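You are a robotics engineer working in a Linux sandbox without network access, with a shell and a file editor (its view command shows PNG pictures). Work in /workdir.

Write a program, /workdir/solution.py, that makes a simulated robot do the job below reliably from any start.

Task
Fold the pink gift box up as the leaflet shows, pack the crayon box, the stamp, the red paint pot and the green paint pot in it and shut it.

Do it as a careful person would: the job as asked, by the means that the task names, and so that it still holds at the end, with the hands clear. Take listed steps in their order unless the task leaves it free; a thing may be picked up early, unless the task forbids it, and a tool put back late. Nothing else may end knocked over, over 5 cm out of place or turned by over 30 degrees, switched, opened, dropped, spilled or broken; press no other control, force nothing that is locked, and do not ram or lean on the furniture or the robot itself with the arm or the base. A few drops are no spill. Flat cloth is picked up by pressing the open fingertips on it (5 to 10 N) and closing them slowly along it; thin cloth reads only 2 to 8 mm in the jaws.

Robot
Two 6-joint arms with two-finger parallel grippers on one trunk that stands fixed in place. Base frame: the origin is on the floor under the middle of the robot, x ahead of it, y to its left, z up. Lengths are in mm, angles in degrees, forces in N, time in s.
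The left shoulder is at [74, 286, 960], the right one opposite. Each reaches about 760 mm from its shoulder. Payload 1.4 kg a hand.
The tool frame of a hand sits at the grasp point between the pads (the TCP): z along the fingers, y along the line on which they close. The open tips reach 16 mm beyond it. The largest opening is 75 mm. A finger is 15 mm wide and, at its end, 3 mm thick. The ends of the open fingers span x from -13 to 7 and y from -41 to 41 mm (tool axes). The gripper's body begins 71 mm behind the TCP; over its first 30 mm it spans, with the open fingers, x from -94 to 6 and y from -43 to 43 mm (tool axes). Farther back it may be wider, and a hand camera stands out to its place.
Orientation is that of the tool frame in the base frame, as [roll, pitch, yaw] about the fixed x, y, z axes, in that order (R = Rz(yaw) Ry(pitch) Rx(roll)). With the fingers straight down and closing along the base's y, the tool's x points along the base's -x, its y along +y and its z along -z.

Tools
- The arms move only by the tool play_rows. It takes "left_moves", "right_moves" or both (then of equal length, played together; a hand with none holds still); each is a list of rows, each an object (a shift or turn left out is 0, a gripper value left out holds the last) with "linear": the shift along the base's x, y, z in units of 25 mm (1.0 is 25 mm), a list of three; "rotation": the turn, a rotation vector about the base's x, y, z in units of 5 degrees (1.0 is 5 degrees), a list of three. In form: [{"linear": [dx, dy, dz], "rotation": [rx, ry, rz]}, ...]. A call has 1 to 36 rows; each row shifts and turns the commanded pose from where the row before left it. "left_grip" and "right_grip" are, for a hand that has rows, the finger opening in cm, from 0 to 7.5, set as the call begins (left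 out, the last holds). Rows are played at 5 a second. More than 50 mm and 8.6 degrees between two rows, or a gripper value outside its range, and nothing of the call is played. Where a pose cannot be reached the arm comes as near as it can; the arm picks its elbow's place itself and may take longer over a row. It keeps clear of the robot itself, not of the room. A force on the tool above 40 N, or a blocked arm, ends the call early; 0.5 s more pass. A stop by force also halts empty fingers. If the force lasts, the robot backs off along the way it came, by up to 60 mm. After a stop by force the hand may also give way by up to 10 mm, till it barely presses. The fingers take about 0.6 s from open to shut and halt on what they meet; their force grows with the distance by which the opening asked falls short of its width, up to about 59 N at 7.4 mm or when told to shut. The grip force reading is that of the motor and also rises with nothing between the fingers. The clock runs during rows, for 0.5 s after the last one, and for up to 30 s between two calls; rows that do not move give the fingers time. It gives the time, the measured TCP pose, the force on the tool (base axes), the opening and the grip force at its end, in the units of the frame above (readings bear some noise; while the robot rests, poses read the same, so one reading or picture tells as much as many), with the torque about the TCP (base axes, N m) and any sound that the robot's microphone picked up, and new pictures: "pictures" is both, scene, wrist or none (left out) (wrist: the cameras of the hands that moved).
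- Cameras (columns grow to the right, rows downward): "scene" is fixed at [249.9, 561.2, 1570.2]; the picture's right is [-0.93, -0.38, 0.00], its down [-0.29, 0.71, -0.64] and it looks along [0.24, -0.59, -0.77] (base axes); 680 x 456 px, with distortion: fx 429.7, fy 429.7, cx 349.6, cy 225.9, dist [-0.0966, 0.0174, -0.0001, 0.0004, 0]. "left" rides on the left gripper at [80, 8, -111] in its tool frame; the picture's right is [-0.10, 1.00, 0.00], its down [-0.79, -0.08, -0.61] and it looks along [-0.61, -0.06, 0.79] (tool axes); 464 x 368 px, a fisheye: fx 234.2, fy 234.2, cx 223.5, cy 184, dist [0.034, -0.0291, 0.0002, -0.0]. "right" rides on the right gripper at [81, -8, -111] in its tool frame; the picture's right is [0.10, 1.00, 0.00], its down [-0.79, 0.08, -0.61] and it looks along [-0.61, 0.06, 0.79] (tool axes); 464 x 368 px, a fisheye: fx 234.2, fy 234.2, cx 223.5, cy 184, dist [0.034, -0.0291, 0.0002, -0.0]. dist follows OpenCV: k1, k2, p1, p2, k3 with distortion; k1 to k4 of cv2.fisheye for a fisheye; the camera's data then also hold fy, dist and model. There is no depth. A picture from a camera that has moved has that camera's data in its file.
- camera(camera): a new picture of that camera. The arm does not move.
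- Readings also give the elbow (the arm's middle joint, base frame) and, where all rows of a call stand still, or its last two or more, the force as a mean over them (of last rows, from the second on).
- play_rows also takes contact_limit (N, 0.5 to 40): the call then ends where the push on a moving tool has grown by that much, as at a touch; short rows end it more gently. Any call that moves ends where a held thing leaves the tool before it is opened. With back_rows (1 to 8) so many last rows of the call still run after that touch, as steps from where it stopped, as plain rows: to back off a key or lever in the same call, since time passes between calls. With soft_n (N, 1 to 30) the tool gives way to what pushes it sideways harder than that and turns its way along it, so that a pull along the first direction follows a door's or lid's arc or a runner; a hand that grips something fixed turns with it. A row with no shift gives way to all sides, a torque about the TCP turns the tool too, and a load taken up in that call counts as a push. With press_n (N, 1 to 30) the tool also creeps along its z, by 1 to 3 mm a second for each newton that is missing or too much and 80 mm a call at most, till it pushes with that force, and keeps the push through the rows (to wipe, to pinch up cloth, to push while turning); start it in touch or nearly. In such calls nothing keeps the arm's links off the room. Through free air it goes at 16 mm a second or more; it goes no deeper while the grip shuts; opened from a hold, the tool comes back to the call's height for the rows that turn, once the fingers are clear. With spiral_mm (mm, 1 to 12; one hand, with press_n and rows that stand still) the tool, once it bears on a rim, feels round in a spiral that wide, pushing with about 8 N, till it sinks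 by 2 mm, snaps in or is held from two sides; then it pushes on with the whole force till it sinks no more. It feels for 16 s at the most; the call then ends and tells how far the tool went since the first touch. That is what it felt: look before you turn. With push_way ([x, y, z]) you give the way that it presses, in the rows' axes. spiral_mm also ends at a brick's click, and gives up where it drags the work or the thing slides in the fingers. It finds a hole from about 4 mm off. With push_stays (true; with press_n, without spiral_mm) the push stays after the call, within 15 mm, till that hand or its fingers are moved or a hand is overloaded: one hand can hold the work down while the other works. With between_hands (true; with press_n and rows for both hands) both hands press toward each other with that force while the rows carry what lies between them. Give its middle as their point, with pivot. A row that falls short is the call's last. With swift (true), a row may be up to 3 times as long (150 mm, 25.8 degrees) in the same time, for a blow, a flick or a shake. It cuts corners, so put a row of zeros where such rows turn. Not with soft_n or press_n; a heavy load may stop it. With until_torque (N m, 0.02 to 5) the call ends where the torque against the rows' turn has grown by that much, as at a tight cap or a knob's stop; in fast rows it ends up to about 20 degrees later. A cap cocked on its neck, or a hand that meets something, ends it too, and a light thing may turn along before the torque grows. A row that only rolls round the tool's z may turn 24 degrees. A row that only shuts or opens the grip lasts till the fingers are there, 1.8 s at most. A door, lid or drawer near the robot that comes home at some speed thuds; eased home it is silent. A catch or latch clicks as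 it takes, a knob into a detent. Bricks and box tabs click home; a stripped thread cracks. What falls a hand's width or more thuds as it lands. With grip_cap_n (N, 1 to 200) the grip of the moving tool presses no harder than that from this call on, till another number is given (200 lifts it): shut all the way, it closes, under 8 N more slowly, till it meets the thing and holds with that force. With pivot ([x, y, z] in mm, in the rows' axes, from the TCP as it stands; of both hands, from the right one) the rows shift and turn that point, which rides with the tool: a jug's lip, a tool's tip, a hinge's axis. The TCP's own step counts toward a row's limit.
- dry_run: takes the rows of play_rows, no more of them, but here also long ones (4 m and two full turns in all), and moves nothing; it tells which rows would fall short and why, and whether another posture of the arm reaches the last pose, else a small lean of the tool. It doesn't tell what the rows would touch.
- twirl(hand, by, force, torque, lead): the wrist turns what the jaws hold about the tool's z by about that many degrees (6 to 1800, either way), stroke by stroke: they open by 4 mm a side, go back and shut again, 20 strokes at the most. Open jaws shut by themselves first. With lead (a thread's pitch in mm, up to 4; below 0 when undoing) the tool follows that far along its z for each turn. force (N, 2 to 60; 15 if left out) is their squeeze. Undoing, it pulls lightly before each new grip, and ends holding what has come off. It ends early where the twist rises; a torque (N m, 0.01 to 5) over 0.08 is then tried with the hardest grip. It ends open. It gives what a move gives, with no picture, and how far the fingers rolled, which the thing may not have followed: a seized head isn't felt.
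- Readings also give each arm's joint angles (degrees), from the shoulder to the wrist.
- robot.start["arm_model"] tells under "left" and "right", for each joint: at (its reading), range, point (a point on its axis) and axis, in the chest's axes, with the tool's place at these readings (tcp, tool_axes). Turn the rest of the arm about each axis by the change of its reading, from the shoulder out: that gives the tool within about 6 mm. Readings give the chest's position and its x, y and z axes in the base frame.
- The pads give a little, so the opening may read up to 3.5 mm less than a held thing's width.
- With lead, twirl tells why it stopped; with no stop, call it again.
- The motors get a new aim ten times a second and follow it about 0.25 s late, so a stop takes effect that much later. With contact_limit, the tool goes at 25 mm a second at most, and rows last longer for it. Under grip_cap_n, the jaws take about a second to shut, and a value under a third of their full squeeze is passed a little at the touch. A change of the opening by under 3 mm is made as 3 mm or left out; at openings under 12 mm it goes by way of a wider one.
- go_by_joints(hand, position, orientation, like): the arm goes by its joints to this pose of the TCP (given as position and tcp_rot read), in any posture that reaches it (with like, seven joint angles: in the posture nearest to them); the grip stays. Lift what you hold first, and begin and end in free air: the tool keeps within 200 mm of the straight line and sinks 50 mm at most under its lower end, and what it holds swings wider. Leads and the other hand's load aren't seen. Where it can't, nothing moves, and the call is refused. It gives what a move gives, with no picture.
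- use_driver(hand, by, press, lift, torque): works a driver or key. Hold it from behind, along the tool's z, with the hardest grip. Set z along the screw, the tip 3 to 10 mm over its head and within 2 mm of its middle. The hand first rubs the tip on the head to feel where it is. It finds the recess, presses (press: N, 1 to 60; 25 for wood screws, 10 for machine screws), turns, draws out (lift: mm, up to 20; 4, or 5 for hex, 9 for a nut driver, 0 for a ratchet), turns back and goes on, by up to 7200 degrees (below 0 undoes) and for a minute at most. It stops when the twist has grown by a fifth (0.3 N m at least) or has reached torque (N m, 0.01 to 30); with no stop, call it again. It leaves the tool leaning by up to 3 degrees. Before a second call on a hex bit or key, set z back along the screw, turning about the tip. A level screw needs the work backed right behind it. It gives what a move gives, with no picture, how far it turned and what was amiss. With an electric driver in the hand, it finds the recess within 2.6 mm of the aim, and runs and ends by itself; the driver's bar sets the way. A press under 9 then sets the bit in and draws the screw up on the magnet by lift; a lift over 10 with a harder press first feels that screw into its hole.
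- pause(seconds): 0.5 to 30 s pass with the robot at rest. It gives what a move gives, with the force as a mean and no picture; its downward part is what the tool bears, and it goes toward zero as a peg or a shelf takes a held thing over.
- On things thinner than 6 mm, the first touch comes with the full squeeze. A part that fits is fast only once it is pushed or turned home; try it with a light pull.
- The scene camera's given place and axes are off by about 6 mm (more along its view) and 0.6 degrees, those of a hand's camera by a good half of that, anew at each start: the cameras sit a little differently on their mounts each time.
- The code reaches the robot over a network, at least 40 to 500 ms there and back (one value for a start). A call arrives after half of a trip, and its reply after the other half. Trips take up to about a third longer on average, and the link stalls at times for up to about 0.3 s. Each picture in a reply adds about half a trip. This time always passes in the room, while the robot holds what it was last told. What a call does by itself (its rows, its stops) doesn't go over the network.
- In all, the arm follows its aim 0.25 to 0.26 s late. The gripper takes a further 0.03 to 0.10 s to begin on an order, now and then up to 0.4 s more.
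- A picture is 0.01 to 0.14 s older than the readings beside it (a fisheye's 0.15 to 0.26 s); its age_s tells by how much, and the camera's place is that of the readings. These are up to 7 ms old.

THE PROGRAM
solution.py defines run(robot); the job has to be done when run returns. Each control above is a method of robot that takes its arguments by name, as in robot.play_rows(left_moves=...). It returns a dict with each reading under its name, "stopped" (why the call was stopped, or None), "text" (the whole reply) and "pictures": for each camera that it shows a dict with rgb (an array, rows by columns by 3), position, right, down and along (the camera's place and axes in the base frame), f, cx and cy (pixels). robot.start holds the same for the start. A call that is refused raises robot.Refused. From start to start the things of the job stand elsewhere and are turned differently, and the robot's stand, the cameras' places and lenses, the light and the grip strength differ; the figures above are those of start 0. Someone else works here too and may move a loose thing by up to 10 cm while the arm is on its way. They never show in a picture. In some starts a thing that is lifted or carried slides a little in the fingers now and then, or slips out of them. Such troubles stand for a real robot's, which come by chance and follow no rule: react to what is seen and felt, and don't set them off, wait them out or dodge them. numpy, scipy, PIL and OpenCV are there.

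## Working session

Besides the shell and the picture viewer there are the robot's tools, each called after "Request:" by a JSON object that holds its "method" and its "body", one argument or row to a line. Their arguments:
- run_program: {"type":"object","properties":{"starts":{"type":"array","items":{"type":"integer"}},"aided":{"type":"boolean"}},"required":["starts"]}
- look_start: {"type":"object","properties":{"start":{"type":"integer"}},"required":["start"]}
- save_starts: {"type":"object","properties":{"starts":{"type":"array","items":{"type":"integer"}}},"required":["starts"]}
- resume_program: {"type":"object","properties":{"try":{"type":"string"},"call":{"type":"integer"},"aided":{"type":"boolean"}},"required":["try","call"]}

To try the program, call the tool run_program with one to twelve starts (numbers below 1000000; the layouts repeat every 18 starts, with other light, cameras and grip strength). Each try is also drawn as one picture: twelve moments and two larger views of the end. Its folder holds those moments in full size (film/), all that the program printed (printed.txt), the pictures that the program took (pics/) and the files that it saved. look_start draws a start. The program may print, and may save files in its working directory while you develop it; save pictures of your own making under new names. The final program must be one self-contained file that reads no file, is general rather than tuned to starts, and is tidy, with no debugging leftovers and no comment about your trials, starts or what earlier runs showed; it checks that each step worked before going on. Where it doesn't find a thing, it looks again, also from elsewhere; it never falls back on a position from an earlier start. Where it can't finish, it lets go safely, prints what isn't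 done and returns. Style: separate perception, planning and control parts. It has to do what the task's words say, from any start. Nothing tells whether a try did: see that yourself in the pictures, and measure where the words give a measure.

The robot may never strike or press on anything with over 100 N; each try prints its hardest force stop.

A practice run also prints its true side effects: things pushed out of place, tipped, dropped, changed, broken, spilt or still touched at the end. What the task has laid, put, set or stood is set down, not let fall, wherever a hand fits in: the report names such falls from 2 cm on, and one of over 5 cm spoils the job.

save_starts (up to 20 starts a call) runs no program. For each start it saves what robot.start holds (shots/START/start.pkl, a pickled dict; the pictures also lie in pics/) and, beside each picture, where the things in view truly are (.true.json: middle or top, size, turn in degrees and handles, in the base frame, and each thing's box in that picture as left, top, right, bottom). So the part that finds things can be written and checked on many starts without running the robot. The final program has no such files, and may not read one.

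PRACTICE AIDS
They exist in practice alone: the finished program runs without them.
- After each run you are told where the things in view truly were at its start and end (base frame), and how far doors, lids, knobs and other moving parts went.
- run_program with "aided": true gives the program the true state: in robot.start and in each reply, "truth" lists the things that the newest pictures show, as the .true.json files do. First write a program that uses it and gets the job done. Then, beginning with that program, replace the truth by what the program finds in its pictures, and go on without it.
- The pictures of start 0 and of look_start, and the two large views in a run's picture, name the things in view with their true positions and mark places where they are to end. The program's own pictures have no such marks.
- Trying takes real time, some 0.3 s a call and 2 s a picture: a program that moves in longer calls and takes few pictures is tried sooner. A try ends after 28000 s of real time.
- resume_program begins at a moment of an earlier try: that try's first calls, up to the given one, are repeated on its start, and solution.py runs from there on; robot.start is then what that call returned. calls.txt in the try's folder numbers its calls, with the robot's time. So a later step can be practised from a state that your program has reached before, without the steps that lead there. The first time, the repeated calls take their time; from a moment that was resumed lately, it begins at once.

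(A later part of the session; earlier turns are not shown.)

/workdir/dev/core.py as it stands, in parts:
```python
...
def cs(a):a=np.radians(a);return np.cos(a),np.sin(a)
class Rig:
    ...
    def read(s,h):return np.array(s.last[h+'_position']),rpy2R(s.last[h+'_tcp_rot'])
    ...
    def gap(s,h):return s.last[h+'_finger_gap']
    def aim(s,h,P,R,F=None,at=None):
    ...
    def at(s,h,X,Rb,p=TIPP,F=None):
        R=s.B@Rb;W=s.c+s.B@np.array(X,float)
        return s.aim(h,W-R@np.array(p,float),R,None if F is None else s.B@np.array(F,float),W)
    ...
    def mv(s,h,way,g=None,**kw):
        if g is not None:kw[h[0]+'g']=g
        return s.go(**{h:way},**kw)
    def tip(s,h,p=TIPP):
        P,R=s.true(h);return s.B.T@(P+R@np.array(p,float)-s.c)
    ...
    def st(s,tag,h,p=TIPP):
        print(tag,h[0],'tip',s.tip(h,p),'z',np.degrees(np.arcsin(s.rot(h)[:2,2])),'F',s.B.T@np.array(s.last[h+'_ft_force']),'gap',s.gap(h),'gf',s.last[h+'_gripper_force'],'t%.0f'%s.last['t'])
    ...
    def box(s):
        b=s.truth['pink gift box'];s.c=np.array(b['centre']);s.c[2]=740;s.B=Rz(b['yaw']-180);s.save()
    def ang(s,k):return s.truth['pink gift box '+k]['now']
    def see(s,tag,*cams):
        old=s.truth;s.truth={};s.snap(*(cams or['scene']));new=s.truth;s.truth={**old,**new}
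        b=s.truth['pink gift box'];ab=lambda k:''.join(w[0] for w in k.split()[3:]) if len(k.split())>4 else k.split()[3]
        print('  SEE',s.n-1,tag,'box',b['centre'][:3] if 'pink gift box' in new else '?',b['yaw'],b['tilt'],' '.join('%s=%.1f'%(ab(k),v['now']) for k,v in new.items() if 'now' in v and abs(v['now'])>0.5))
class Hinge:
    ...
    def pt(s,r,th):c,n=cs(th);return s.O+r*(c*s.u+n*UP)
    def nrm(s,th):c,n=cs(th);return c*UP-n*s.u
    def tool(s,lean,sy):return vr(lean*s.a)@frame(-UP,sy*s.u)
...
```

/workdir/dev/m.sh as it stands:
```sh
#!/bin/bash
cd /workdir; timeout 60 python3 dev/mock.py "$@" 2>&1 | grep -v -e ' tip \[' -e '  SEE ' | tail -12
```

View /tmp/m.png

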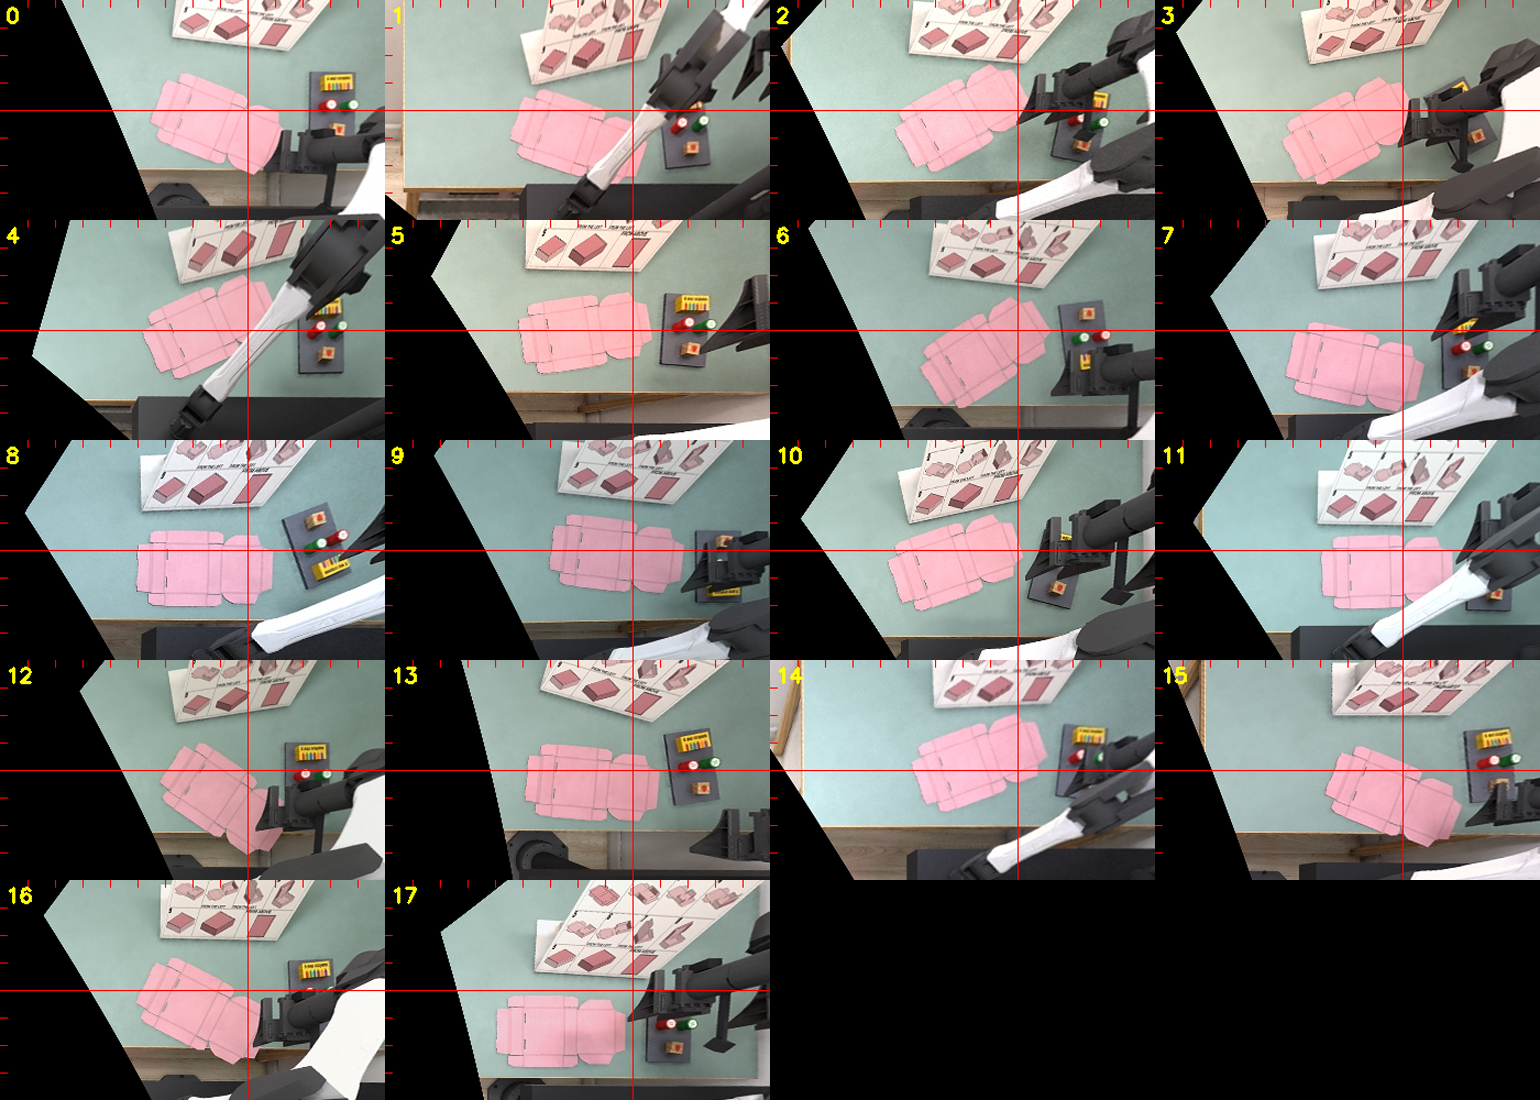

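```bash
cd /workdir
cat >> dev/core.py <<'E'
def fold(b,h,H,sy,th0,end=155,lean=25,cap=18,F=29,v=False):
    d=min(46,70-H.d*cs(th0)[0]);I=H.O-H.u*d+UP*1.3;inn=lambda g:np.array([0,-sy*g/2,16.]);R=H.tool(-2.5,sy)
    rel=lambda l:np.arcsin(min(.95,cs(th0)[1]+d/H.d*cs(l)[1]));gap=lambda l:H.d*np.cos(rel(l))+d*cs(l)[0]
    final=rel(lean)>np.radians(56);g=gap(lean)-(2 if final else 7)
    b.mv(h,[b.at(h,I+UP*(22+H.d*cs(th0)[1]),R,inn(75)),b.at(h,I+UP*8,R,inn(75))],g=75,step=45,grip_cap_n=200)
    mid=I+H.u*30
    def load(R,g,F,k=0):
        P,Q=b.B@R,b.c+b.B@I;T=Q-P@inn(g)
        return b.aim(h,T,P,b.B@F,Q+k*(P@np.array([0,sy*g,0])))
    b.mv(h,[load(R,75,-UP*F*k,.4) for k in(0,.15,.5,1)],step=20)
    if v:b.st('press %.2f'%b.scale,h,inn(75))
    b.mv(h,load(R,gap(0),-UP*F,.2),g=g,grip_cap_n=cap)
    if v:b.st('sq',h,inn(b.gap(h)))
    b.mv(h,[load(H.tool(l,sy),gap(l),-UP*F) for l in np.linspace(0,lean,8)[1:]],step=49)
    held=b.gap(h)-g;l=lean
    if v:b.st('lean %.2f held %.1f'%(b.scale,held),h,inn(b.gap(h)))
    if v>1:b.see('lean',h)
    if final:
        th=132;g1=(1.3+d*cs(th)[1]+1.3*cs(th)[0])/cs(th-lean)[1];R=H.tool(lean,sy)
        for g in((g+g1)/2,g1):b.mv(h,load(R,g,-UP*F-H.u*2),g=g,step=8)
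        if v:b.st('jaws',h,inn(b.gap(h)));b.see('jaws',h)
        r=np.hypot(d-g*cs(lean)[0],1.3+g*cs(lean)[1]);way=[]
        for t in np.linspace(th,end,5):
            O=H.pt(r,t)-1.3*H.nrm(t);l=np.degrees(np.arcsin((O[2]-2.6)/g));way.append(b.at(h,O,H.tool(l,sy),inn(-g),F=-UP*20))
        b.mv(h,way,step=15,still=2)
        if v:b.st('over',h,inn(b.gap(h)));b.see('over',h)
        I=b.tip(h,inn(g));I[2]=2.6
    b.mv(h,[load(H.tool(l*.8,sy),75 if not final else 62,-UP*F*.6)],g=75 if not final else 62,step=49,grip_cap_n=200)
    g=b.gap(h);R=H.tool(l*.6,sy)
    b.mv(h,[load(R,g,-UP*3),b.at(h,I+UP*12,R,inn(g)),b.at(h,I+UP*70,H.tool(0,sy),inn(g))],step=40)
    return final
E
cat > solution.py <<'E'
import sys
sys.path.insert(0,'/workdir/dev')
from core import *
def run(robot):
    b=Rig(robot,900);h='left';b.see('start','scene','left');b.box()
    R=tool(0,0,90);G=np.array([0,100,2.6])
    for F,yaw,dc in((20,15,[0,50,0]),(14,-15,[0,10,0])):
        b.mv(h,[b.at(h,G+[0,0,60],R),b.at(h,G+[0,0,8],R)],step=45)
        b.mv(h,[b.at(h,G,R),b.at(h,G,R,F=[0,0,-F])],step=15);b.st('down',h)
        c0,B0=b.c.copy(),b.B;way=[]
        for k in np.linspace(0,1,7):
            b.c=c0+k*np.array(dc);b.B=B0@Rz(k*yaw);way.append(b.at(h,G,R,F=[-np.sign(yaw)*.15*F,.2*F,-F]))
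        b.mv(h,way+[b.at(h,G,R,F=[0,0,-F])],still=1);b.st('dragged',h);print(b.c)
        b.mv(h,[b.at(h,G,R),b.at(h,G+[0,0,100],R)]);b.see('dragged','left');b.box()
    H=Hinge((-86.5,0),(-1,0),45.3)
    for i in range(5):
        f=fold(b,h,H,1,b.ang('right side'),v=1);b.see('free',h);b.box()
        if f:break
E
dev/m.sh 11
```

```text
   mock: unreachable 42 left [241. 161. 727.] [ 32.  27. 141.  24.  95. 124.]
LIMIT left [ 29.6  30.  134.9  31.6  92.4 122.3]
LIMIT left [ 28.4  32.7 131.6  35.1  92.2 121.4]
LIMIT left [ 27.3  35.2 127.8  37.7  91.9 120.5]
LIMIT left [ 26.3  37.6 123.7  39.9  91.3 119.5]
LIMIT left [ 25.4  40.1 119.5  42.   90.8 118.6]
   mock: unreachable 43 left [243. 162. 729.] [ 30.  30. 135.  32.  92. 122.]
LIMIT left [ 26.4  31.7 120.4  40.1  85.1 118.2]
LIMIT left [ 26.3  29.1 119.5  42.5  84.4 118. ]
LIMIT left [ 30.9   9.8 130.1  37.2  91.1 123.5]
   mock: unreachable 45 left [303. 121. 761.] [ 26.  32. 120.  40.  85. 118.]
MOCK DONE calls 47 t 53.20000000000001
```

```bash
cd /workdir; python3 - <<'E'
s=open('dev/core.py').read()
s=s.replace("""def fold(b,h,H,sy,th0,end=155,lean=25,cap=18,F=29,v=False):
""","""def way_round(b,h,H):
    def roll(sy):
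        q=ik(b.c+b.B@(H.O+UP*16),b.B@H.tool(10,sy),h);return 999 if q is None else abs(q[5])
    return min((1,-1),key=roll)
def fold(b,h,H,sy,th0,end=155,lean=25,cap=18,F=29,v=False):
    sy=sy or way_round(b,h,H)
""")
open('dev/core.py','w').write(s)
E
sed -i 's/R=tool(0,0,90);G/R=tool(0,0,-90);G/; s/fold(b,h,H,1,/fold(b,h,H,0,/' solution.py; dev/m.sh 11
```

```text
[401. 174. 740.]
[401. 134. 740.]
MOCK DONE calls 47 t 53.40000000000001
```

Request:
{"method": "run_program", "body": {
  "starts": [11],
  "aided": true
}}

```text
start 11: the program ran to its end; ended at 71 s after 45 calls; force stops 0; side effects: none; picture: runs/035_start11/film.png
truly, at the start (base frame, mm): pink gift box middle [401.0, 124.0, 741.0], turned -179.0 degrees; crayon box middle [475.0, -313.0, 757.0], turned -88.0 degrees; pink gift box inside top [402.0, 122.0, 743.0], turned -179.0 degrees; stamp middle [310.0, -309.0, 758.0], turned -97.0 degrees; red paint pot middle [394.0, -273.0, 763.0], turned -111.0 degrees; green paint pot middle [392.0, -349.0, 763.0], turned -71.0 degrees; pink gift box right back ear middle [295.0, 23.0, 741.0], turned to 0.0 degrees (shut 90.0, open 0.0); pink gift box right side middle [292.0, 122.0, 741.0], turned to 0.0 degrees (shut 90.0, open 0.0); goods board middle [390.0, -311.0, 744.0], turned -91.0 degrees; pink gift box right lid wing middle [307.0, -74.0, 741.0], turned to 0.0 degrees (shut 90.0, open 0.0); pink gift box back wall middle [404.0, 25.0, 741.0], turned to -0.0 degrees (shut 90.0, open 0.0); pink gift box lid flap middle [408.0, -158.0, 741.0], turned to 0.0 degrees (shut 90.0, open 0.0); pink gift box lid middle [406.0, -69.0, 741.0], turned to 0.0 degrees (shut 90.0, open 0.0); pink gift box right front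 ear middle [290.0, 223.0, 741.0], turned to -0.0 degrees (shut 90.0, open 0.0); pink gift box front wall middle [399.0, 223.0, 741.0], turned to -0.0 degrees (shut 90.0, open 0.0); pink gift box wall top middle [398.0, 249.0, 741.0], turned to -0.0 degrees (shut 90.0, open 0.0)
truly, at the end (base frame, mm): pink gift box middle [404.0, 158.0, 742.0], turned -171.0 degrees; crayon box middle [475.0, -313.0, 757.0], turned -88.0 degrees; pink gift box inside top [404.0, 156.0, 743.0], turned -171.0 degrees; stamp middle [310.0, -309.0, 758.0], turned -97.0 degrees; red paint pot middle [394.0, -273.0, 763.0], turned -111.0 degrees; green paint pot middle [392.0, -349.0, 763.0], turned -71.0 degrees; pink gift box right side middle [312.0, 143.0, 763.0], turned to 72.3 degrees (shut 90.0, open 0.0); pink gift box right back ear middle [327.0, 46.0, 763.0], turned to 0.0 degrees (shut 90.0, open 0.0); pink gift box right front ear middle [296.0, 244.0, 763.0], turned to 0.0 degrees (shut 90.0, open 0.0); pink gift box back wall middle [420.0, 60.0, 742.0], turned to 0.0 degrees (shut 90.0, open 0.0); pink gift box front wall middle [389.0, 256.0, 742.0], turned to 0.1 degrees (shut 90.0, open 0.0); pink gift box wall top middle [385.0, 281.0, 742.0], turned to 0.2 degrees (shut 90.0, open 0.0); pink gift box inner wall middle [381.0, 306.0, 742.0], turned to -0.0 degrees (shut 90.0, open 0.0); pink gift box left side middle [512.0, 175.0, 742.0], turned to 0.0 degrees (shut 90.0, open 0.0); pink gift box right lid wing middle [337.0, -51.0, 742.0], turned to 0.0 degrees (shut 90.0, open 0.0); pink gift box lid middle [434.0, -33.0, 742.0], turned to -0.0 degrees (shut 90.0, open 0.0)
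truly, parts that move: pink gift box right back ear turns from 90 (shut) to 0 (open) degrees: 0 at the start, 0 to 0 on the way, 0 at the end; pink gift box right side turns from 90 (shut) to 0 (open) degrees: 0 at the start, 0 to 129.1 on the way, 72.3 at the end; pink gift box right lid wing turns from 90 (shut) to 0 (open) degrees: 0 at the start, 0 to 0 on the way, 0 at the end; pink gift box back wall turns from 90 (shut) to 0 (open) degrees: -0 at the start, -0 to -0 on the way, 0 at the end; pink gift box lid flap turns from 90 (shut) to 0 (open) degrees: 0 at the start, 0 to 0 on the way, 0 at the end; pink gift box lid turns from 90 (shut) to 0 (open) degrees: 0 at the start, 0 to 0 on the way, -0 at the end; pink gift box right front ear turns from 90 (shut) to 0 (open) degrees: -0 at the start, -0 to -0 on the way, 0 at the end; pink gift box front wall turns from 90 (shut) to 0 (open) degrees: -0 at the start, -0 to 0.1 on the way, 0.1 at the end
  SEE 0 start box [401.0, 124.0, 741.0] -179.0 0 
down l tip [-2.  96.7  1.2] z [-0.2 -0.8] F [ 1.5 -1.3 19.6] gap 74.8 gf 0.1 t6
dragged l tip [ 2.5 77.2  1.9] z [-0.4 -5. ] F [ 0.1 -4.5 19.8] gap 74.8 gf 0.0 t10
[401. 174. 740.]
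  SEE 1 dragged box [404.0, 152.0, 742.0] -169.0 0 
down l tip [-1.  97.6  2.2] z [-0.1 -0.7] F [-0.4 -1.1 15. ] gap 74.8 gf 0.0 t16
dragged l tip [-16.6 100.4   3.7] z [-2.7  0.3] F [-4.8 -0.9 17.1] gap 74.6 gf 0.1 t18
[404. 162. 740.]
  SEE 2 dragged box [411.0, 157.0, 742.0] -171.0 0 
press 1.00 l tip [-64.   -2.3   0.2] z [ 1.9 -0.8] F [-0.3  2.1 28.3] gap 74.8 gf 0.0 t25
sq l tip [-66.1   0.2  -0.7] z [ 1.6 -0.4] F [ 0.1  0.2 25.7] gap 70.4 gf 14.3 t27
lean 1.00 held 2.5 l tip [-62.6  -1.3   0.2] z [-24.7  -0.6] F [-0.7 -1.4 25.8] gap 62.0 gf 7.4 t29
  SEE 3 free box [410.0, 157.0, 742.0] -171.0 0 rs=16.4
press 1.00 l tip [-62.2   0.4  -0.2] z [ 1.7 -0.4] F [-2.3  0.5 27.2] gap 74.8 gf 0.1 t36
sq l tip [-64.7   0.9  -0.9] z [ 1.5 -0.4] F [ 1.3 -1.1 26. ] gap 71.0 gf 14.3 t38
lean 1.00 held 3.3 l tip [-59.5  -1.2   0.2] z [-24.6  -0.7] F [ 1.5 -2.1 23.9] gap 58.8 gf 6.5 t40
  SEE 4 free box [408.0, 158.0, 742.0] -171.0 0 rs=28.5
press 1.00 l tip [-60.6  -0.5  -0.4] z [ 1.7 -0.3] F [ 2.9 -1.7 24.7] gap 74.8 gf 0.1 t47
sq l tip [-61.5   0.4  -0.8] z [ 1.6 -0.2] F [-1.1  0.2 26.7] gap 69.0 gf 15.5 t48
lean 1.00 held 0.9 l tip [-54.6  -1.7  -0.2] z [-23.7  -0.4] F [-4.2  1.5 26.4] gap 50.8 gf 0.0 t51
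  SEE 5 free box [407.0, 158.0, 742.0] -171.0 0 rs=39.9
press 1.00 l tip [-53.8  -1.1  -0.5] z [ 1.8 -0.5] F [-3.4  0.9 26.9] gap 74.8 gf 0.7 t58
sq l tip [-57.8  -0.5  -0.5] z [ 1.9 -0.4] F [-1.2  0.4 25.9] gap 61.0 gf 2.8 t59
lean 1.00 held -1.7 l tip [-52.2  -1.8  -0.1] z [-24.5  -0.2] F [-5.3  1.5 27.8] gap 42.4 gf 0.1 t62
jaws l tip [-50.5  -1.2  -0.2] z [-24.3   0.2] F [ 1.7 -3.1 26.1] gap 28.2 gf 1.2 t64
  SEE 6 jaws box [404.0, 158.0, 741.0] -171.0 0 rs=126.2
over l tip [-52.6  -0.9   1.6] z [-16.4  -1.1] F [-0.1 -1.5 19.4] gap 28.6 gf 3.3 t67
  SEE 7 over box [404.0, 158.0, 741.0] -171.0 0 rs=129.1
  SEE 8 free box [404.0, 158.0, 742.0] -171.0 0 rs=72.3
```

```bash
cd /workdir; head -12 $(ls -d runs/* | tail -1)/printed.txt
```

```text
  SEE 0 start box [401.0, 124.0, 741.0] -179.0 0 
down l tip [-2.  96.7  1.2] z [-0.2 -0.8] F [ 1.5 -1.3 19.6] gap 74.8 gf 0.1 t6
dragged l tip [ 2.5 77.2  1.9] z [-0.4 -5. ] F [ 0.1 -4.5 19.8] gap 74.8 gf 0.0 t10
[401. 174. 740.]
  SEE 1 dragged box [404.0, 152.0, 742.0] -169.0 0 
down l tip [-1.  97.6  2.2] z [-0.1 -0.7] F [-0.4 -1.1 15. ] gap 74.8 gf 0.0 t16
dragged l tip [-16.6 100.4   3.7] z [-2.7  0.3] F [-4.8 -0.9 17.1] gap 74.6 gf 0.1 t18
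[404. 162. 740.]
  SEE 2 dragged box [411.0, 157.0, 742.0] -171.0 0 
press 1.00 l tip [-64.   -2.3   0.2] z [ 1.9 -0.8] F [-0.3  2.1 28.3] gap 74.8 gf 0.0 t25
sq l tip [-66.1   0.2  -0.7] z [ 1.6 -0.4] F [ 0.1  0.2 25.7] gap 70.4 gf 14.3 t27
lean 1.00 held 2.5 l tip [-62.6  -1.3   0.2] z [-24.7  -0.6] F [-0.7 -1.4 25.8] gap 62.0 gf 7.4 t29
```

```bash
cd /workdir; ls; ls dev; wc -l dev/*.py solution.py
```

```text
dev
pics
runs
shots
solution.py
start0
__pycache__
cal11.pkl
calib.py
cam.py
colfit.py
core.py
fit.py
kin.py
lib.py
m.sh
mock.py
mont.py
   48 dev/calib.py
   31 dev/cam.py
   35 dev/colfit.py
  189 dev/core.py
   43 dev/fit.py
   46 dev/kin.py
  160 dev/lib.py
   44 dev/mock.py
   11 dev/mont.py
   18 solution.py
  625 total
```

```bash
cd /workdir; cat dev/core.py; cat solution.py
```

```text
import numpy as np,pickle,time,glob
from lib import watchdog,Bot,tool,jac
from calib import *
np.set_printoptions(precision=1,suppress=True,linewidth=170)
K=np.array([80,80,80,10,10,10.]);UP=np.array([0,0,1.]);TIPP=np.array([0,0,16.])
def cs(a):a=np.radians(a);return np.cos(a),np.sin(a)
class Rig:
    def __init__(s,robot,total=1500,cal='/workdir/dev/cal11.pkl'):
        watchdog(total);s.r=robot;s.last=robot.start;s.truth={};s.n=0;s.log=[];s.note(robot.start)
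        s.cal={h:v[0] for h,v in pickle.load(open(cal,'rb')).items()}
        s.cmd={h:s.read(h) for h in s.cal};s.c=s.B=None
        if robot.start['t']>0:s.restore()
    def save(s):
        L=s.last;s.log.append(dict(t=L['t'],key=(L['left_position'],L['right_position']),cmd=dict(s.cmd),box=(s.c,s.B),truth=dict(s.truth),cal=s.cal))
        pickle.dump(s.log,open('rig.pkl','wb'))
    def restore(s):
        L=s.last;best=None
        for f in sorted(glob.glob('/workdir/runs/*/rig.pkl')):
            for e in pickle.load(open(f,'rb')):
                d=abs(e['t']-L['t'])*.3+np.abs(np.array(e['key'])-(L['left_position'],L['right_position'])).max()
                if best is None or d<=best[0]+1e-6:best=(d,e,f)
        s.cmd=dict(best[1]['cmd']);s.c,s.B=best[1]['box'];s.truth={**best[1]['truth'],**s.truth};s.cal=best[1]['cal'];print('restored %.1f'%best[0],best[2][14:17])
    def note(s,r):
        Bot.beat=time.time()
        if 'left_position' in r:s.last=r
        for x in r.get('truth') or []:s.truth[x['name']]=x
    def read(s,h):return np.array(s.last[h+'_position']),rpy2R(s.last[h+'_tcp_rot'])
    def q(s,h):
        q=ik(*s.read(h),h);a=s.last[h+'_joint angles'];a=np.array(a[:2]+a[3:])
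        return a if q is None or np.abs(q-a).max()>1 else q
    def true(s,h):return model(s.cal[h],s.q(h),h)
    def gap(s,h):return s.last[h+'_finger_gap']
    def aim(s,h,P,R,F=None,at=None):
        C,CR=np.array(P,float),R
        for _ in range(3):
            q=ik(C,CR,h)
            if q is None:print('NO IK',h,P);return C,CR
            T,TR=model(s.cal[h],q,h);C=C+(P-T);CR=R@TR.T@CR
        q=ik(C,CR,h)
        if q is None:print('NO IK',h,P);return C,CR
        if F is not None:
            J=jac(q,h);dq=J.T@np.r_[F,np.cross((at-P)/1000,F)]/K;s.scale=min(1,.088/(np.linalg.norm(J[:3]@dq)+1e-9));q=q+np.degrees(dq)*s.scale
        if min((q-LO).min(),(HI-q).min())<0:print('LIMIT',h,q)
        return fk(q,h)
    def at(s,h,X,Rb,p=TIPP,F=None):
        R=s.B@Rb;W=s.c+s.B@np.array(X,float)
        return s.aim(h,W-R@np.array(p,float),R,None if F is None else s.B@np.array(F,float),W)
    def go(s,left=None,right=None,step=30,ang=8,lg=None,rg=None,still=0,**kw):
        W={h:(list(w) if isinstance(w,list) else [w]) for h,w in(('left',left),('right',right)) if w is not None}
        for h,w in W.items():
            P,R=s.cmd[h];P1,R1=w[0];q0,q1=ik(P,R,h),ik(P1,R1,h)
            if q0 is not None and q1 is not None and abs(q1[5]-q0[5])>100:W[h]=[(P+k*(P1-P),fk(q0+k*(q1-q0),h)[1]) for k in(1/3,2/3)]+w
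        m=max(len(w) for w in W.values());n=[1]*m
        for h,w in W.items():
            w+=[w[-1]]*(m-len(w));P,R=s.cmd[h]
            for i,(P1,R1) in enumerate(w):
                n[i]=max(n[i],int(np.ceil(max(np.linalg.norm(P1-P)/step,np.linalg.norm(rv(R1@R.T))/ang))));P,R=P1,R1
        rows={}
        for h,w in W.items():
            P,R=s.cmd[h];rows[h]=[]
            for (P1,R1),k in zip(w,n):
                rows[h]+=[{'linear':((P1-P)/k/25).tolist(),'rotation':(rv(R1@R.T)/k/5).tolist()}]*k;P,R=P1,R1
            rows[h]+=[{'linear':[0,0,0]}]*still
        for i in range(0,sum(n)+still,36):
            a={h+'_moves':r[i:i+36] for h,r in rows.items()}
            if lg is not None:a['left_grip']=lg/10
            if rg is not None:a['right_grip']=rg/10
            r=s.r.play_rows(**a,**kw);s.note(r)
            odd=[l[:200] for l in r['text'].split('\n') if 'reach' in l or 'short' in l]
            if r['stopped'] or odd:
                print('STOP',r['stopped'],odd)
                for h in W:s.cmd[h]=s.read(h)
                s.save();return r
        for h,w in W.items():s.cmd[h]=w[-1]
        s.save();return r
    def mv(s,h,way,g=None,**kw):
        if g is not None:kw[h[0]+'g']=g
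        return s.go(**{h:way},**kw)
    def tip(s,h,p=TIPP):
        P,R=s.true(h);return s.B.T@(P+R@np.array(p,float)-s.c)
    def rot(s,h):return s.B.T@s.true(h)[1]
    def st(s,tag,h,p=TIPP):
        print(tag,h[0],'tip',s.tip(h,p),'z',np.degrees(np.arcsin(s.rot(h)[:2,2])),'F',s.B.T@np.array(s.last[h+'_ft_force']),'gap',s.gap(h),'gf',s.last[h+'_gripper_force'],'t%.0f'%s.last['t'])
    def snap(s,*cams):
        out={}
        for c in cams:r=s.r.camera(camera=c);s.note(r);out[c]=r['pictures'][c]
        pickle.dump({'pics':out,'last':{k:v for k,v in s.last.items() if k!='pictures'},'truth':dict(s.truth),'cal':s.cal},open('snap%03d.pkl'%s.n,'wb'));s.n+=1
        s.save();return out
    def box(s):
        b=s.truth['pink gift box'];s.c=np.array(b['centre']);s.c[2]=740;s.B=Rz(b['yaw']-180);s.save()
    def ang(s,k):return s.truth['pink gift box '+k]['now']
    def see(s,tag,*cams):
        old=s.truth;s.truth={};s.snap(*(cams or['scene']));new=s.truth;s.truth={**old,**new}
        b=s.truth['pink gift box'];ab=lambda k:''.join(w[0] for w in k.split()[3:]) if len(k.split())>4 else k.split()[3]
        print('  SEE',s.n-1,tag,'box',b['centre'][:3] if 'pink gift box' in new else '?',b['yaw'],b['tilt'],' '.join('%s=%.1f'%(ab(k),v['now']) for k,v in new.items() if 'now' in v and abs(v['now'])>0.5))
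class Hinge:
    def __init__(s,O,u,depth,name=None):
        s.O=np.array([O[0],O[1],1.3]);s.u=np.array([u[0],u[1],0.]);s.a=np.cross(s.u,UP);s.d=depth;s.name=name
    def pt(s,r,th):c,n=cs(th);return s.O+r*(c*s.u+n*UP)
    def nrm(s,th):c,n=cs(th);return c*UP-n*s.u
    def tool(s,lean,sy):return vr(lean*s.a)@frame(-UP,sy*s.u)
def hold(b,h,X,R,F=25,g=0):
    X=np.array([X[0],X[1],2.6])
    b.mv(h,[b.at(h,X+[0,0,70],R),b.at(h,X+[0,0,12],R)],g=g,step=45)
    b.mv(h,[b.at(h,X,R)]+[b.at(h,X,R,F=[0,0,-F*k]) for k in(.1,.25,.5,.75,1)],still=1,step=25);b.st('hold',h)
def unhold(b,h,dz=70):
    X=b.tip(h);R=b.rot(h);X[2]=2.6
    b.mv(h,[b.at(h,X,R,F=[0,0,-k]) for k in(12,6,2)]+[b.at(h,X+[0,0,10],R),b.at(h,X+[0,0,dz],R)],step=35)
def pinch(b,h,H,sy,th0,lean,cap,F=27,v=False):
    """sy: +1 when the tool's y points outward"""
    out=np.array([0,sy*37.5,16.]);inn=out*[1,-1,1];R=H.tool(-1.5,sy)
    E=H.O+H.u*(H.d*cs(th0)[0]+5);E[2]=0;M=E-37.5*H.u+1.3*UP
    b.mv(h,[b.at(h,M+UP*(30+H.d*cs(th0)[1]),R),b.at(h,M+UP*8,R)],g=75,step=45,grip_cap_n=200)
    b.mv(h,[b.at(h,M,R)]+[b.at(h,M,R,F=-UP*F*k) for k in(.15,.5,1)],step=20,still=1)
    if v:b.st('press',h,out)
    b.mv(h,b.cmd[h],g=0,grip_cap_n=cap)
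    if v:b.st('sq',h,(0,sy*b.gap(h)/2,16))
    inn=np.array([0,-sy*b.gap(h)/2,16.]);I=b.tip(h,inn);I[2]=2.6
    b.mv(h,[b.at(h,I,H.tool(l,sy),inn,F=-UP*F) for l in np.linspace(0,lean,7)],step=49)
    if v:b.st('lean',h,inn);b.see('lean',h)
    b.mv(h,[b.at(h,I,H.tool(lean,sy),inn,F=-UP*F/3),b.at(h,I+UP*8+H.u*8,H.tool(lean*.6,sy),inn),b.at(h,I+UP*55+H.u*8,H.tool(0,sy),inn)],g=75,step=49,grip_cap_n=200)
def sweep(b,h,H,sy,th0,M=0.2,end=180,g=56,v=False):
    out=np.array([0,sy*g/2,16.]);R=H.tool(0,sy);E=H.pt(H.d,th0);S=E+H.u*7;S[2]=max(4.5,E[2]-12)
    b.mv(h,[b.at(h,S+UP*45,R,out),b.at(h,S,R,out)],g=g,still=1)
    if v:b.st('down',h,out)
    drop=E[2]-S[2];way=[b.at(h,S-H.u*7,R,out,F=-H.u*M/H.d*1e3*1.2)];ths=np.arange(th0+8,end+.1,8.)
    for th in ths:
        if th<=90:X=H.pt(H.d,th)-UP*np.interp(th,[th0,90],[drop,.3*H.d]);F=(-H.u*1.25+UP*.5*cs(th)[0])*M/H.d*1e3
        else:r=H.d*.68;X=H.pt(r,th)-1.3*H.nrm(th);X[2]=max(X[2],5);F=H.nrm(th)*M/r*1e3*np.interp(th,[120,180],[1,1.8])
        way.append(b.at(h,X,R,out,F=F))
    k=4 if v else 99
    for i in range(0,len(way),k):
        b.mv(h,way[i:i+k],step=12)
        if v:b.st('sweep%d'%ths[min(i+k-2,len(ths)-1)],h,out);b.see('',h)
    b.mv(h,[b.at(h,X+UP*12,R,out),b.at(h,H.O+UP*70+H.u*5,R,out)],step=20)

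def pinch2(b,h,H,sy,th0,lean,cap,gaps=(),F=24,dmax=46,side=0,v=False,rows=7):
    d=min(dmax,75-5-H.d*cs(th0)[0]);I=H.O-H.u*d+UP*1.3;inn=lambda g:np.array([0,-sy*g/2,16.]);R=H.tool(-1.5,sy)
    b.mv(h,[b.at(h,I+UP*(25+H.d*cs(th0)[1]),R,inn(75)),b.at(h,I+UP*8,R,inn(75))],g=75,step=45,grip_cap_n=200)
    b.mv(h,[b.at(h,I,R,inn(75))]+[b.at(h,I,R,inn(55),F=-UP*F*k) for k in(.15,.5,1)],step=20)
    if v:b.st('press %.2f'%b.scale,h,inn(75))
    rel=lambda l:np.arcsin(min(.9,cs(th0)[1]+d/H.d*cs(l)[1]));gap=lambda l:H.d*np.cos(rel(l))+d*cs(l)[0]
    g=gap(lean)-5
    b.mv(h,b.at(h,I,R,inn(gap(0)),F=-UP*F),g=g,grip_cap_n=cap)
    if v:b.st('sq',h,inn(b.gap(h)))
    Fv=-UP*F-H.u*side
    b.mv(h,[b.at(h,I,H.tool(l,sy),inn(gap(l)),F=Fv) for l in np.linspace(0,lean,rows+1)[1:]],step=49)
    if v:b.st('lean %.2f'%b.scale,h,inn(b.gap(h)));b.see('lean',h)
    for g in gaps:
        b.mv(h,b.at(h,I,H.tool(lean,sy),inn(g),F=Fv),g=g,step=8)
        if v:b.st('g%d'%g,h,inn(b.gap(h)));b.see('',h)
    b.mv(h,[b.at(h,I,H.tool(lean,sy),inn(g),F=Fv*.3),b.at(h,I+UP*6,H.tool(lean,sy),inn(g))],step=30)
    b.mv(h,[b.at(h,I+UP*20-H.u*10,H.tool(lean*.7,sy),inn(75)),b.at(h,I+UP*75,H.tool(0,sy),inn(75))],g=75,step=25,grip_cap_n=200)
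def way_round(b,h,H):
    def roll(sy):
        q=ik(b.c+b.B@(H.O+UP*16),b.B@H.tool(10,sy),h);return 999 if q is None else abs(q[5])
    return min((1,-1),key=roll)
def fold(b,h,H,sy,th0,end=155,lean=25,cap=18,F=29,v=False):
    sy=sy or way_round(b,h,H)
    d=min(46,70-H.d*cs(th0)[0]);I=H.O-H.u*d+UP*1.3;inn=lambda g:np.array([0,-sy*g/2,16.]);R=H.tool(-2.5,sy)
    rel=lambda l:np.arcsin(min(.95,cs(th0)[1]+d/H.d*cs(l)[1]));gap=lambda l:H.d*np.cos(rel(l))+d*cs(l)[0]
    final=rel(lean)>np.radians(56);g=gap(lean)-(2 if final else 7)
    b.mv(h,[b.at(h,I+UP*(22+H.d*cs(th0)[1]),R,inn(75)),b.at(h,I+UP*8,R,inn(75))],g=75,step=45,grip_cap_n=200)
    mid=I+H.u*30
    def load(R,g,F,k=0):
        P,Q=b.B@R,b.c+b.B@I;T=Q-P@inn(g)
        return b.aim(h,T,P,b.B@F,Q+k*(P@np.array([0,sy*g,0])))
    b.mv(h,[load(R,75,-UP*F*k,.4) for k in(0,.15,.5,1)],step=20)
    if v:b.st('press %.2f'%b.scale,h,inn(75))
    b.mv(h,load(R,gap(0),-UP*F,.2),g=g,grip_cap_n=cap)
    if v:b.st('sq',h,inn(b.gap(h)))
    b.mv(h,[load(H.tool(l,sy),gap(l),-UP*F) for l in np.linspace(0,lean,8)[1:]],step=49)
    held=b.gap(h)-g;l=lean
    if v:b.st('lean %.2f held %.1f'%(b.scale,held),h,inn(b.gap(h)))
    if v>1:b.see('lean',h)
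    if final:
        th=132;g1=(1.3+d*cs(th)[1]+1.3*cs(th)[0])/cs(th-lean)[1];R=H.tool(lean,sy)
        for g in((g+g1)/2,g1):b.mv(h,load(R,g,-UP*F-H.u*2),g=g,step=8)
        if v:b.st('jaws',h,inn(b.gap(h)));b.see('jaws',h)
        r=np.hypot(d-g*cs(lean)[0],1.3+g*cs(lean)[1]);way=[]
        for t in np.linspace(th,end,5):
            O=H.pt(r,t)-1.3*H.nrm(t);l=np.degrees(np.arcsin((O[2]-2.6)/g));way.append(b.at(h,O,H.tool(l,sy),inn(-g),F=-UP*20))
        b.mv(h,way,step=15,still=2)
        if v:b.st('over',h,inn(b.gap(h)));b.see('over',h)
        I=b.tip(h,inn(g));I[2]=2.6
    b.mv(h,[load(H.tool(l*.8,sy),75 if not final else 62,-UP*F*.6)],g=75 if not final else 62,step=49,grip_cap_n=200)
    g=b.gap(h);R=H.tool(l*.6,sy)
    b.mv(h,[load(R,g,-UP*3),b.at(h,I+UP*12,R,inn(g)),b.at(h,I+UP*70,H.tool(0,sy),inn(g))],step=40)
    return final
import sys
sys.path.insert(0,'/workdir/dev')
from core import *
def run(robot):
    b=Rig(robot,900);h='left';b.see('start','scene','left');b.box()
    R=tool(0,0,-90);G=np.array([0,100,2.6])
    for F,yaw,dc in((20,15,[0,50,0]),(14,-15,[0,10,0])):
        b.mv(h,[b.at(h,G+[0,0,60],R),b.at(h,G+[0,0,8],R)],step=45)
        b.mv(h,[b.at(h,G,R),b.at(h,G,R,F=[0,0,-F])],step=15);b.st('down',h)
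        c0,B0=b.c.copy(),b.B;way=[]
        for k in np.linspace(0,1,7):
            b.c=c0+k*np.array(dc);b.B=B0@Rz(k*yaw);way.append(b.at(h,G,R,F=[-np.sign(yaw)*.15*F,.2*F,-F]))
        b.mv(h,way+[b.at(h,G,R,F=[0,0,-F])],still=1);b.st('dragged',h);print(b.c)
        b.mv(h,[b.at(h,G,R),b.at(h,G+[0,0,100],R)]);b.see('dragged','left');b.box()
    H=Hinge((-86.5,0),(-1,0),45.3)
    for i in range(5):
        f=fold(b,h,H,0,b.ang('right side'),v=1);b.see('free',h);b.box()
        if f:break
```

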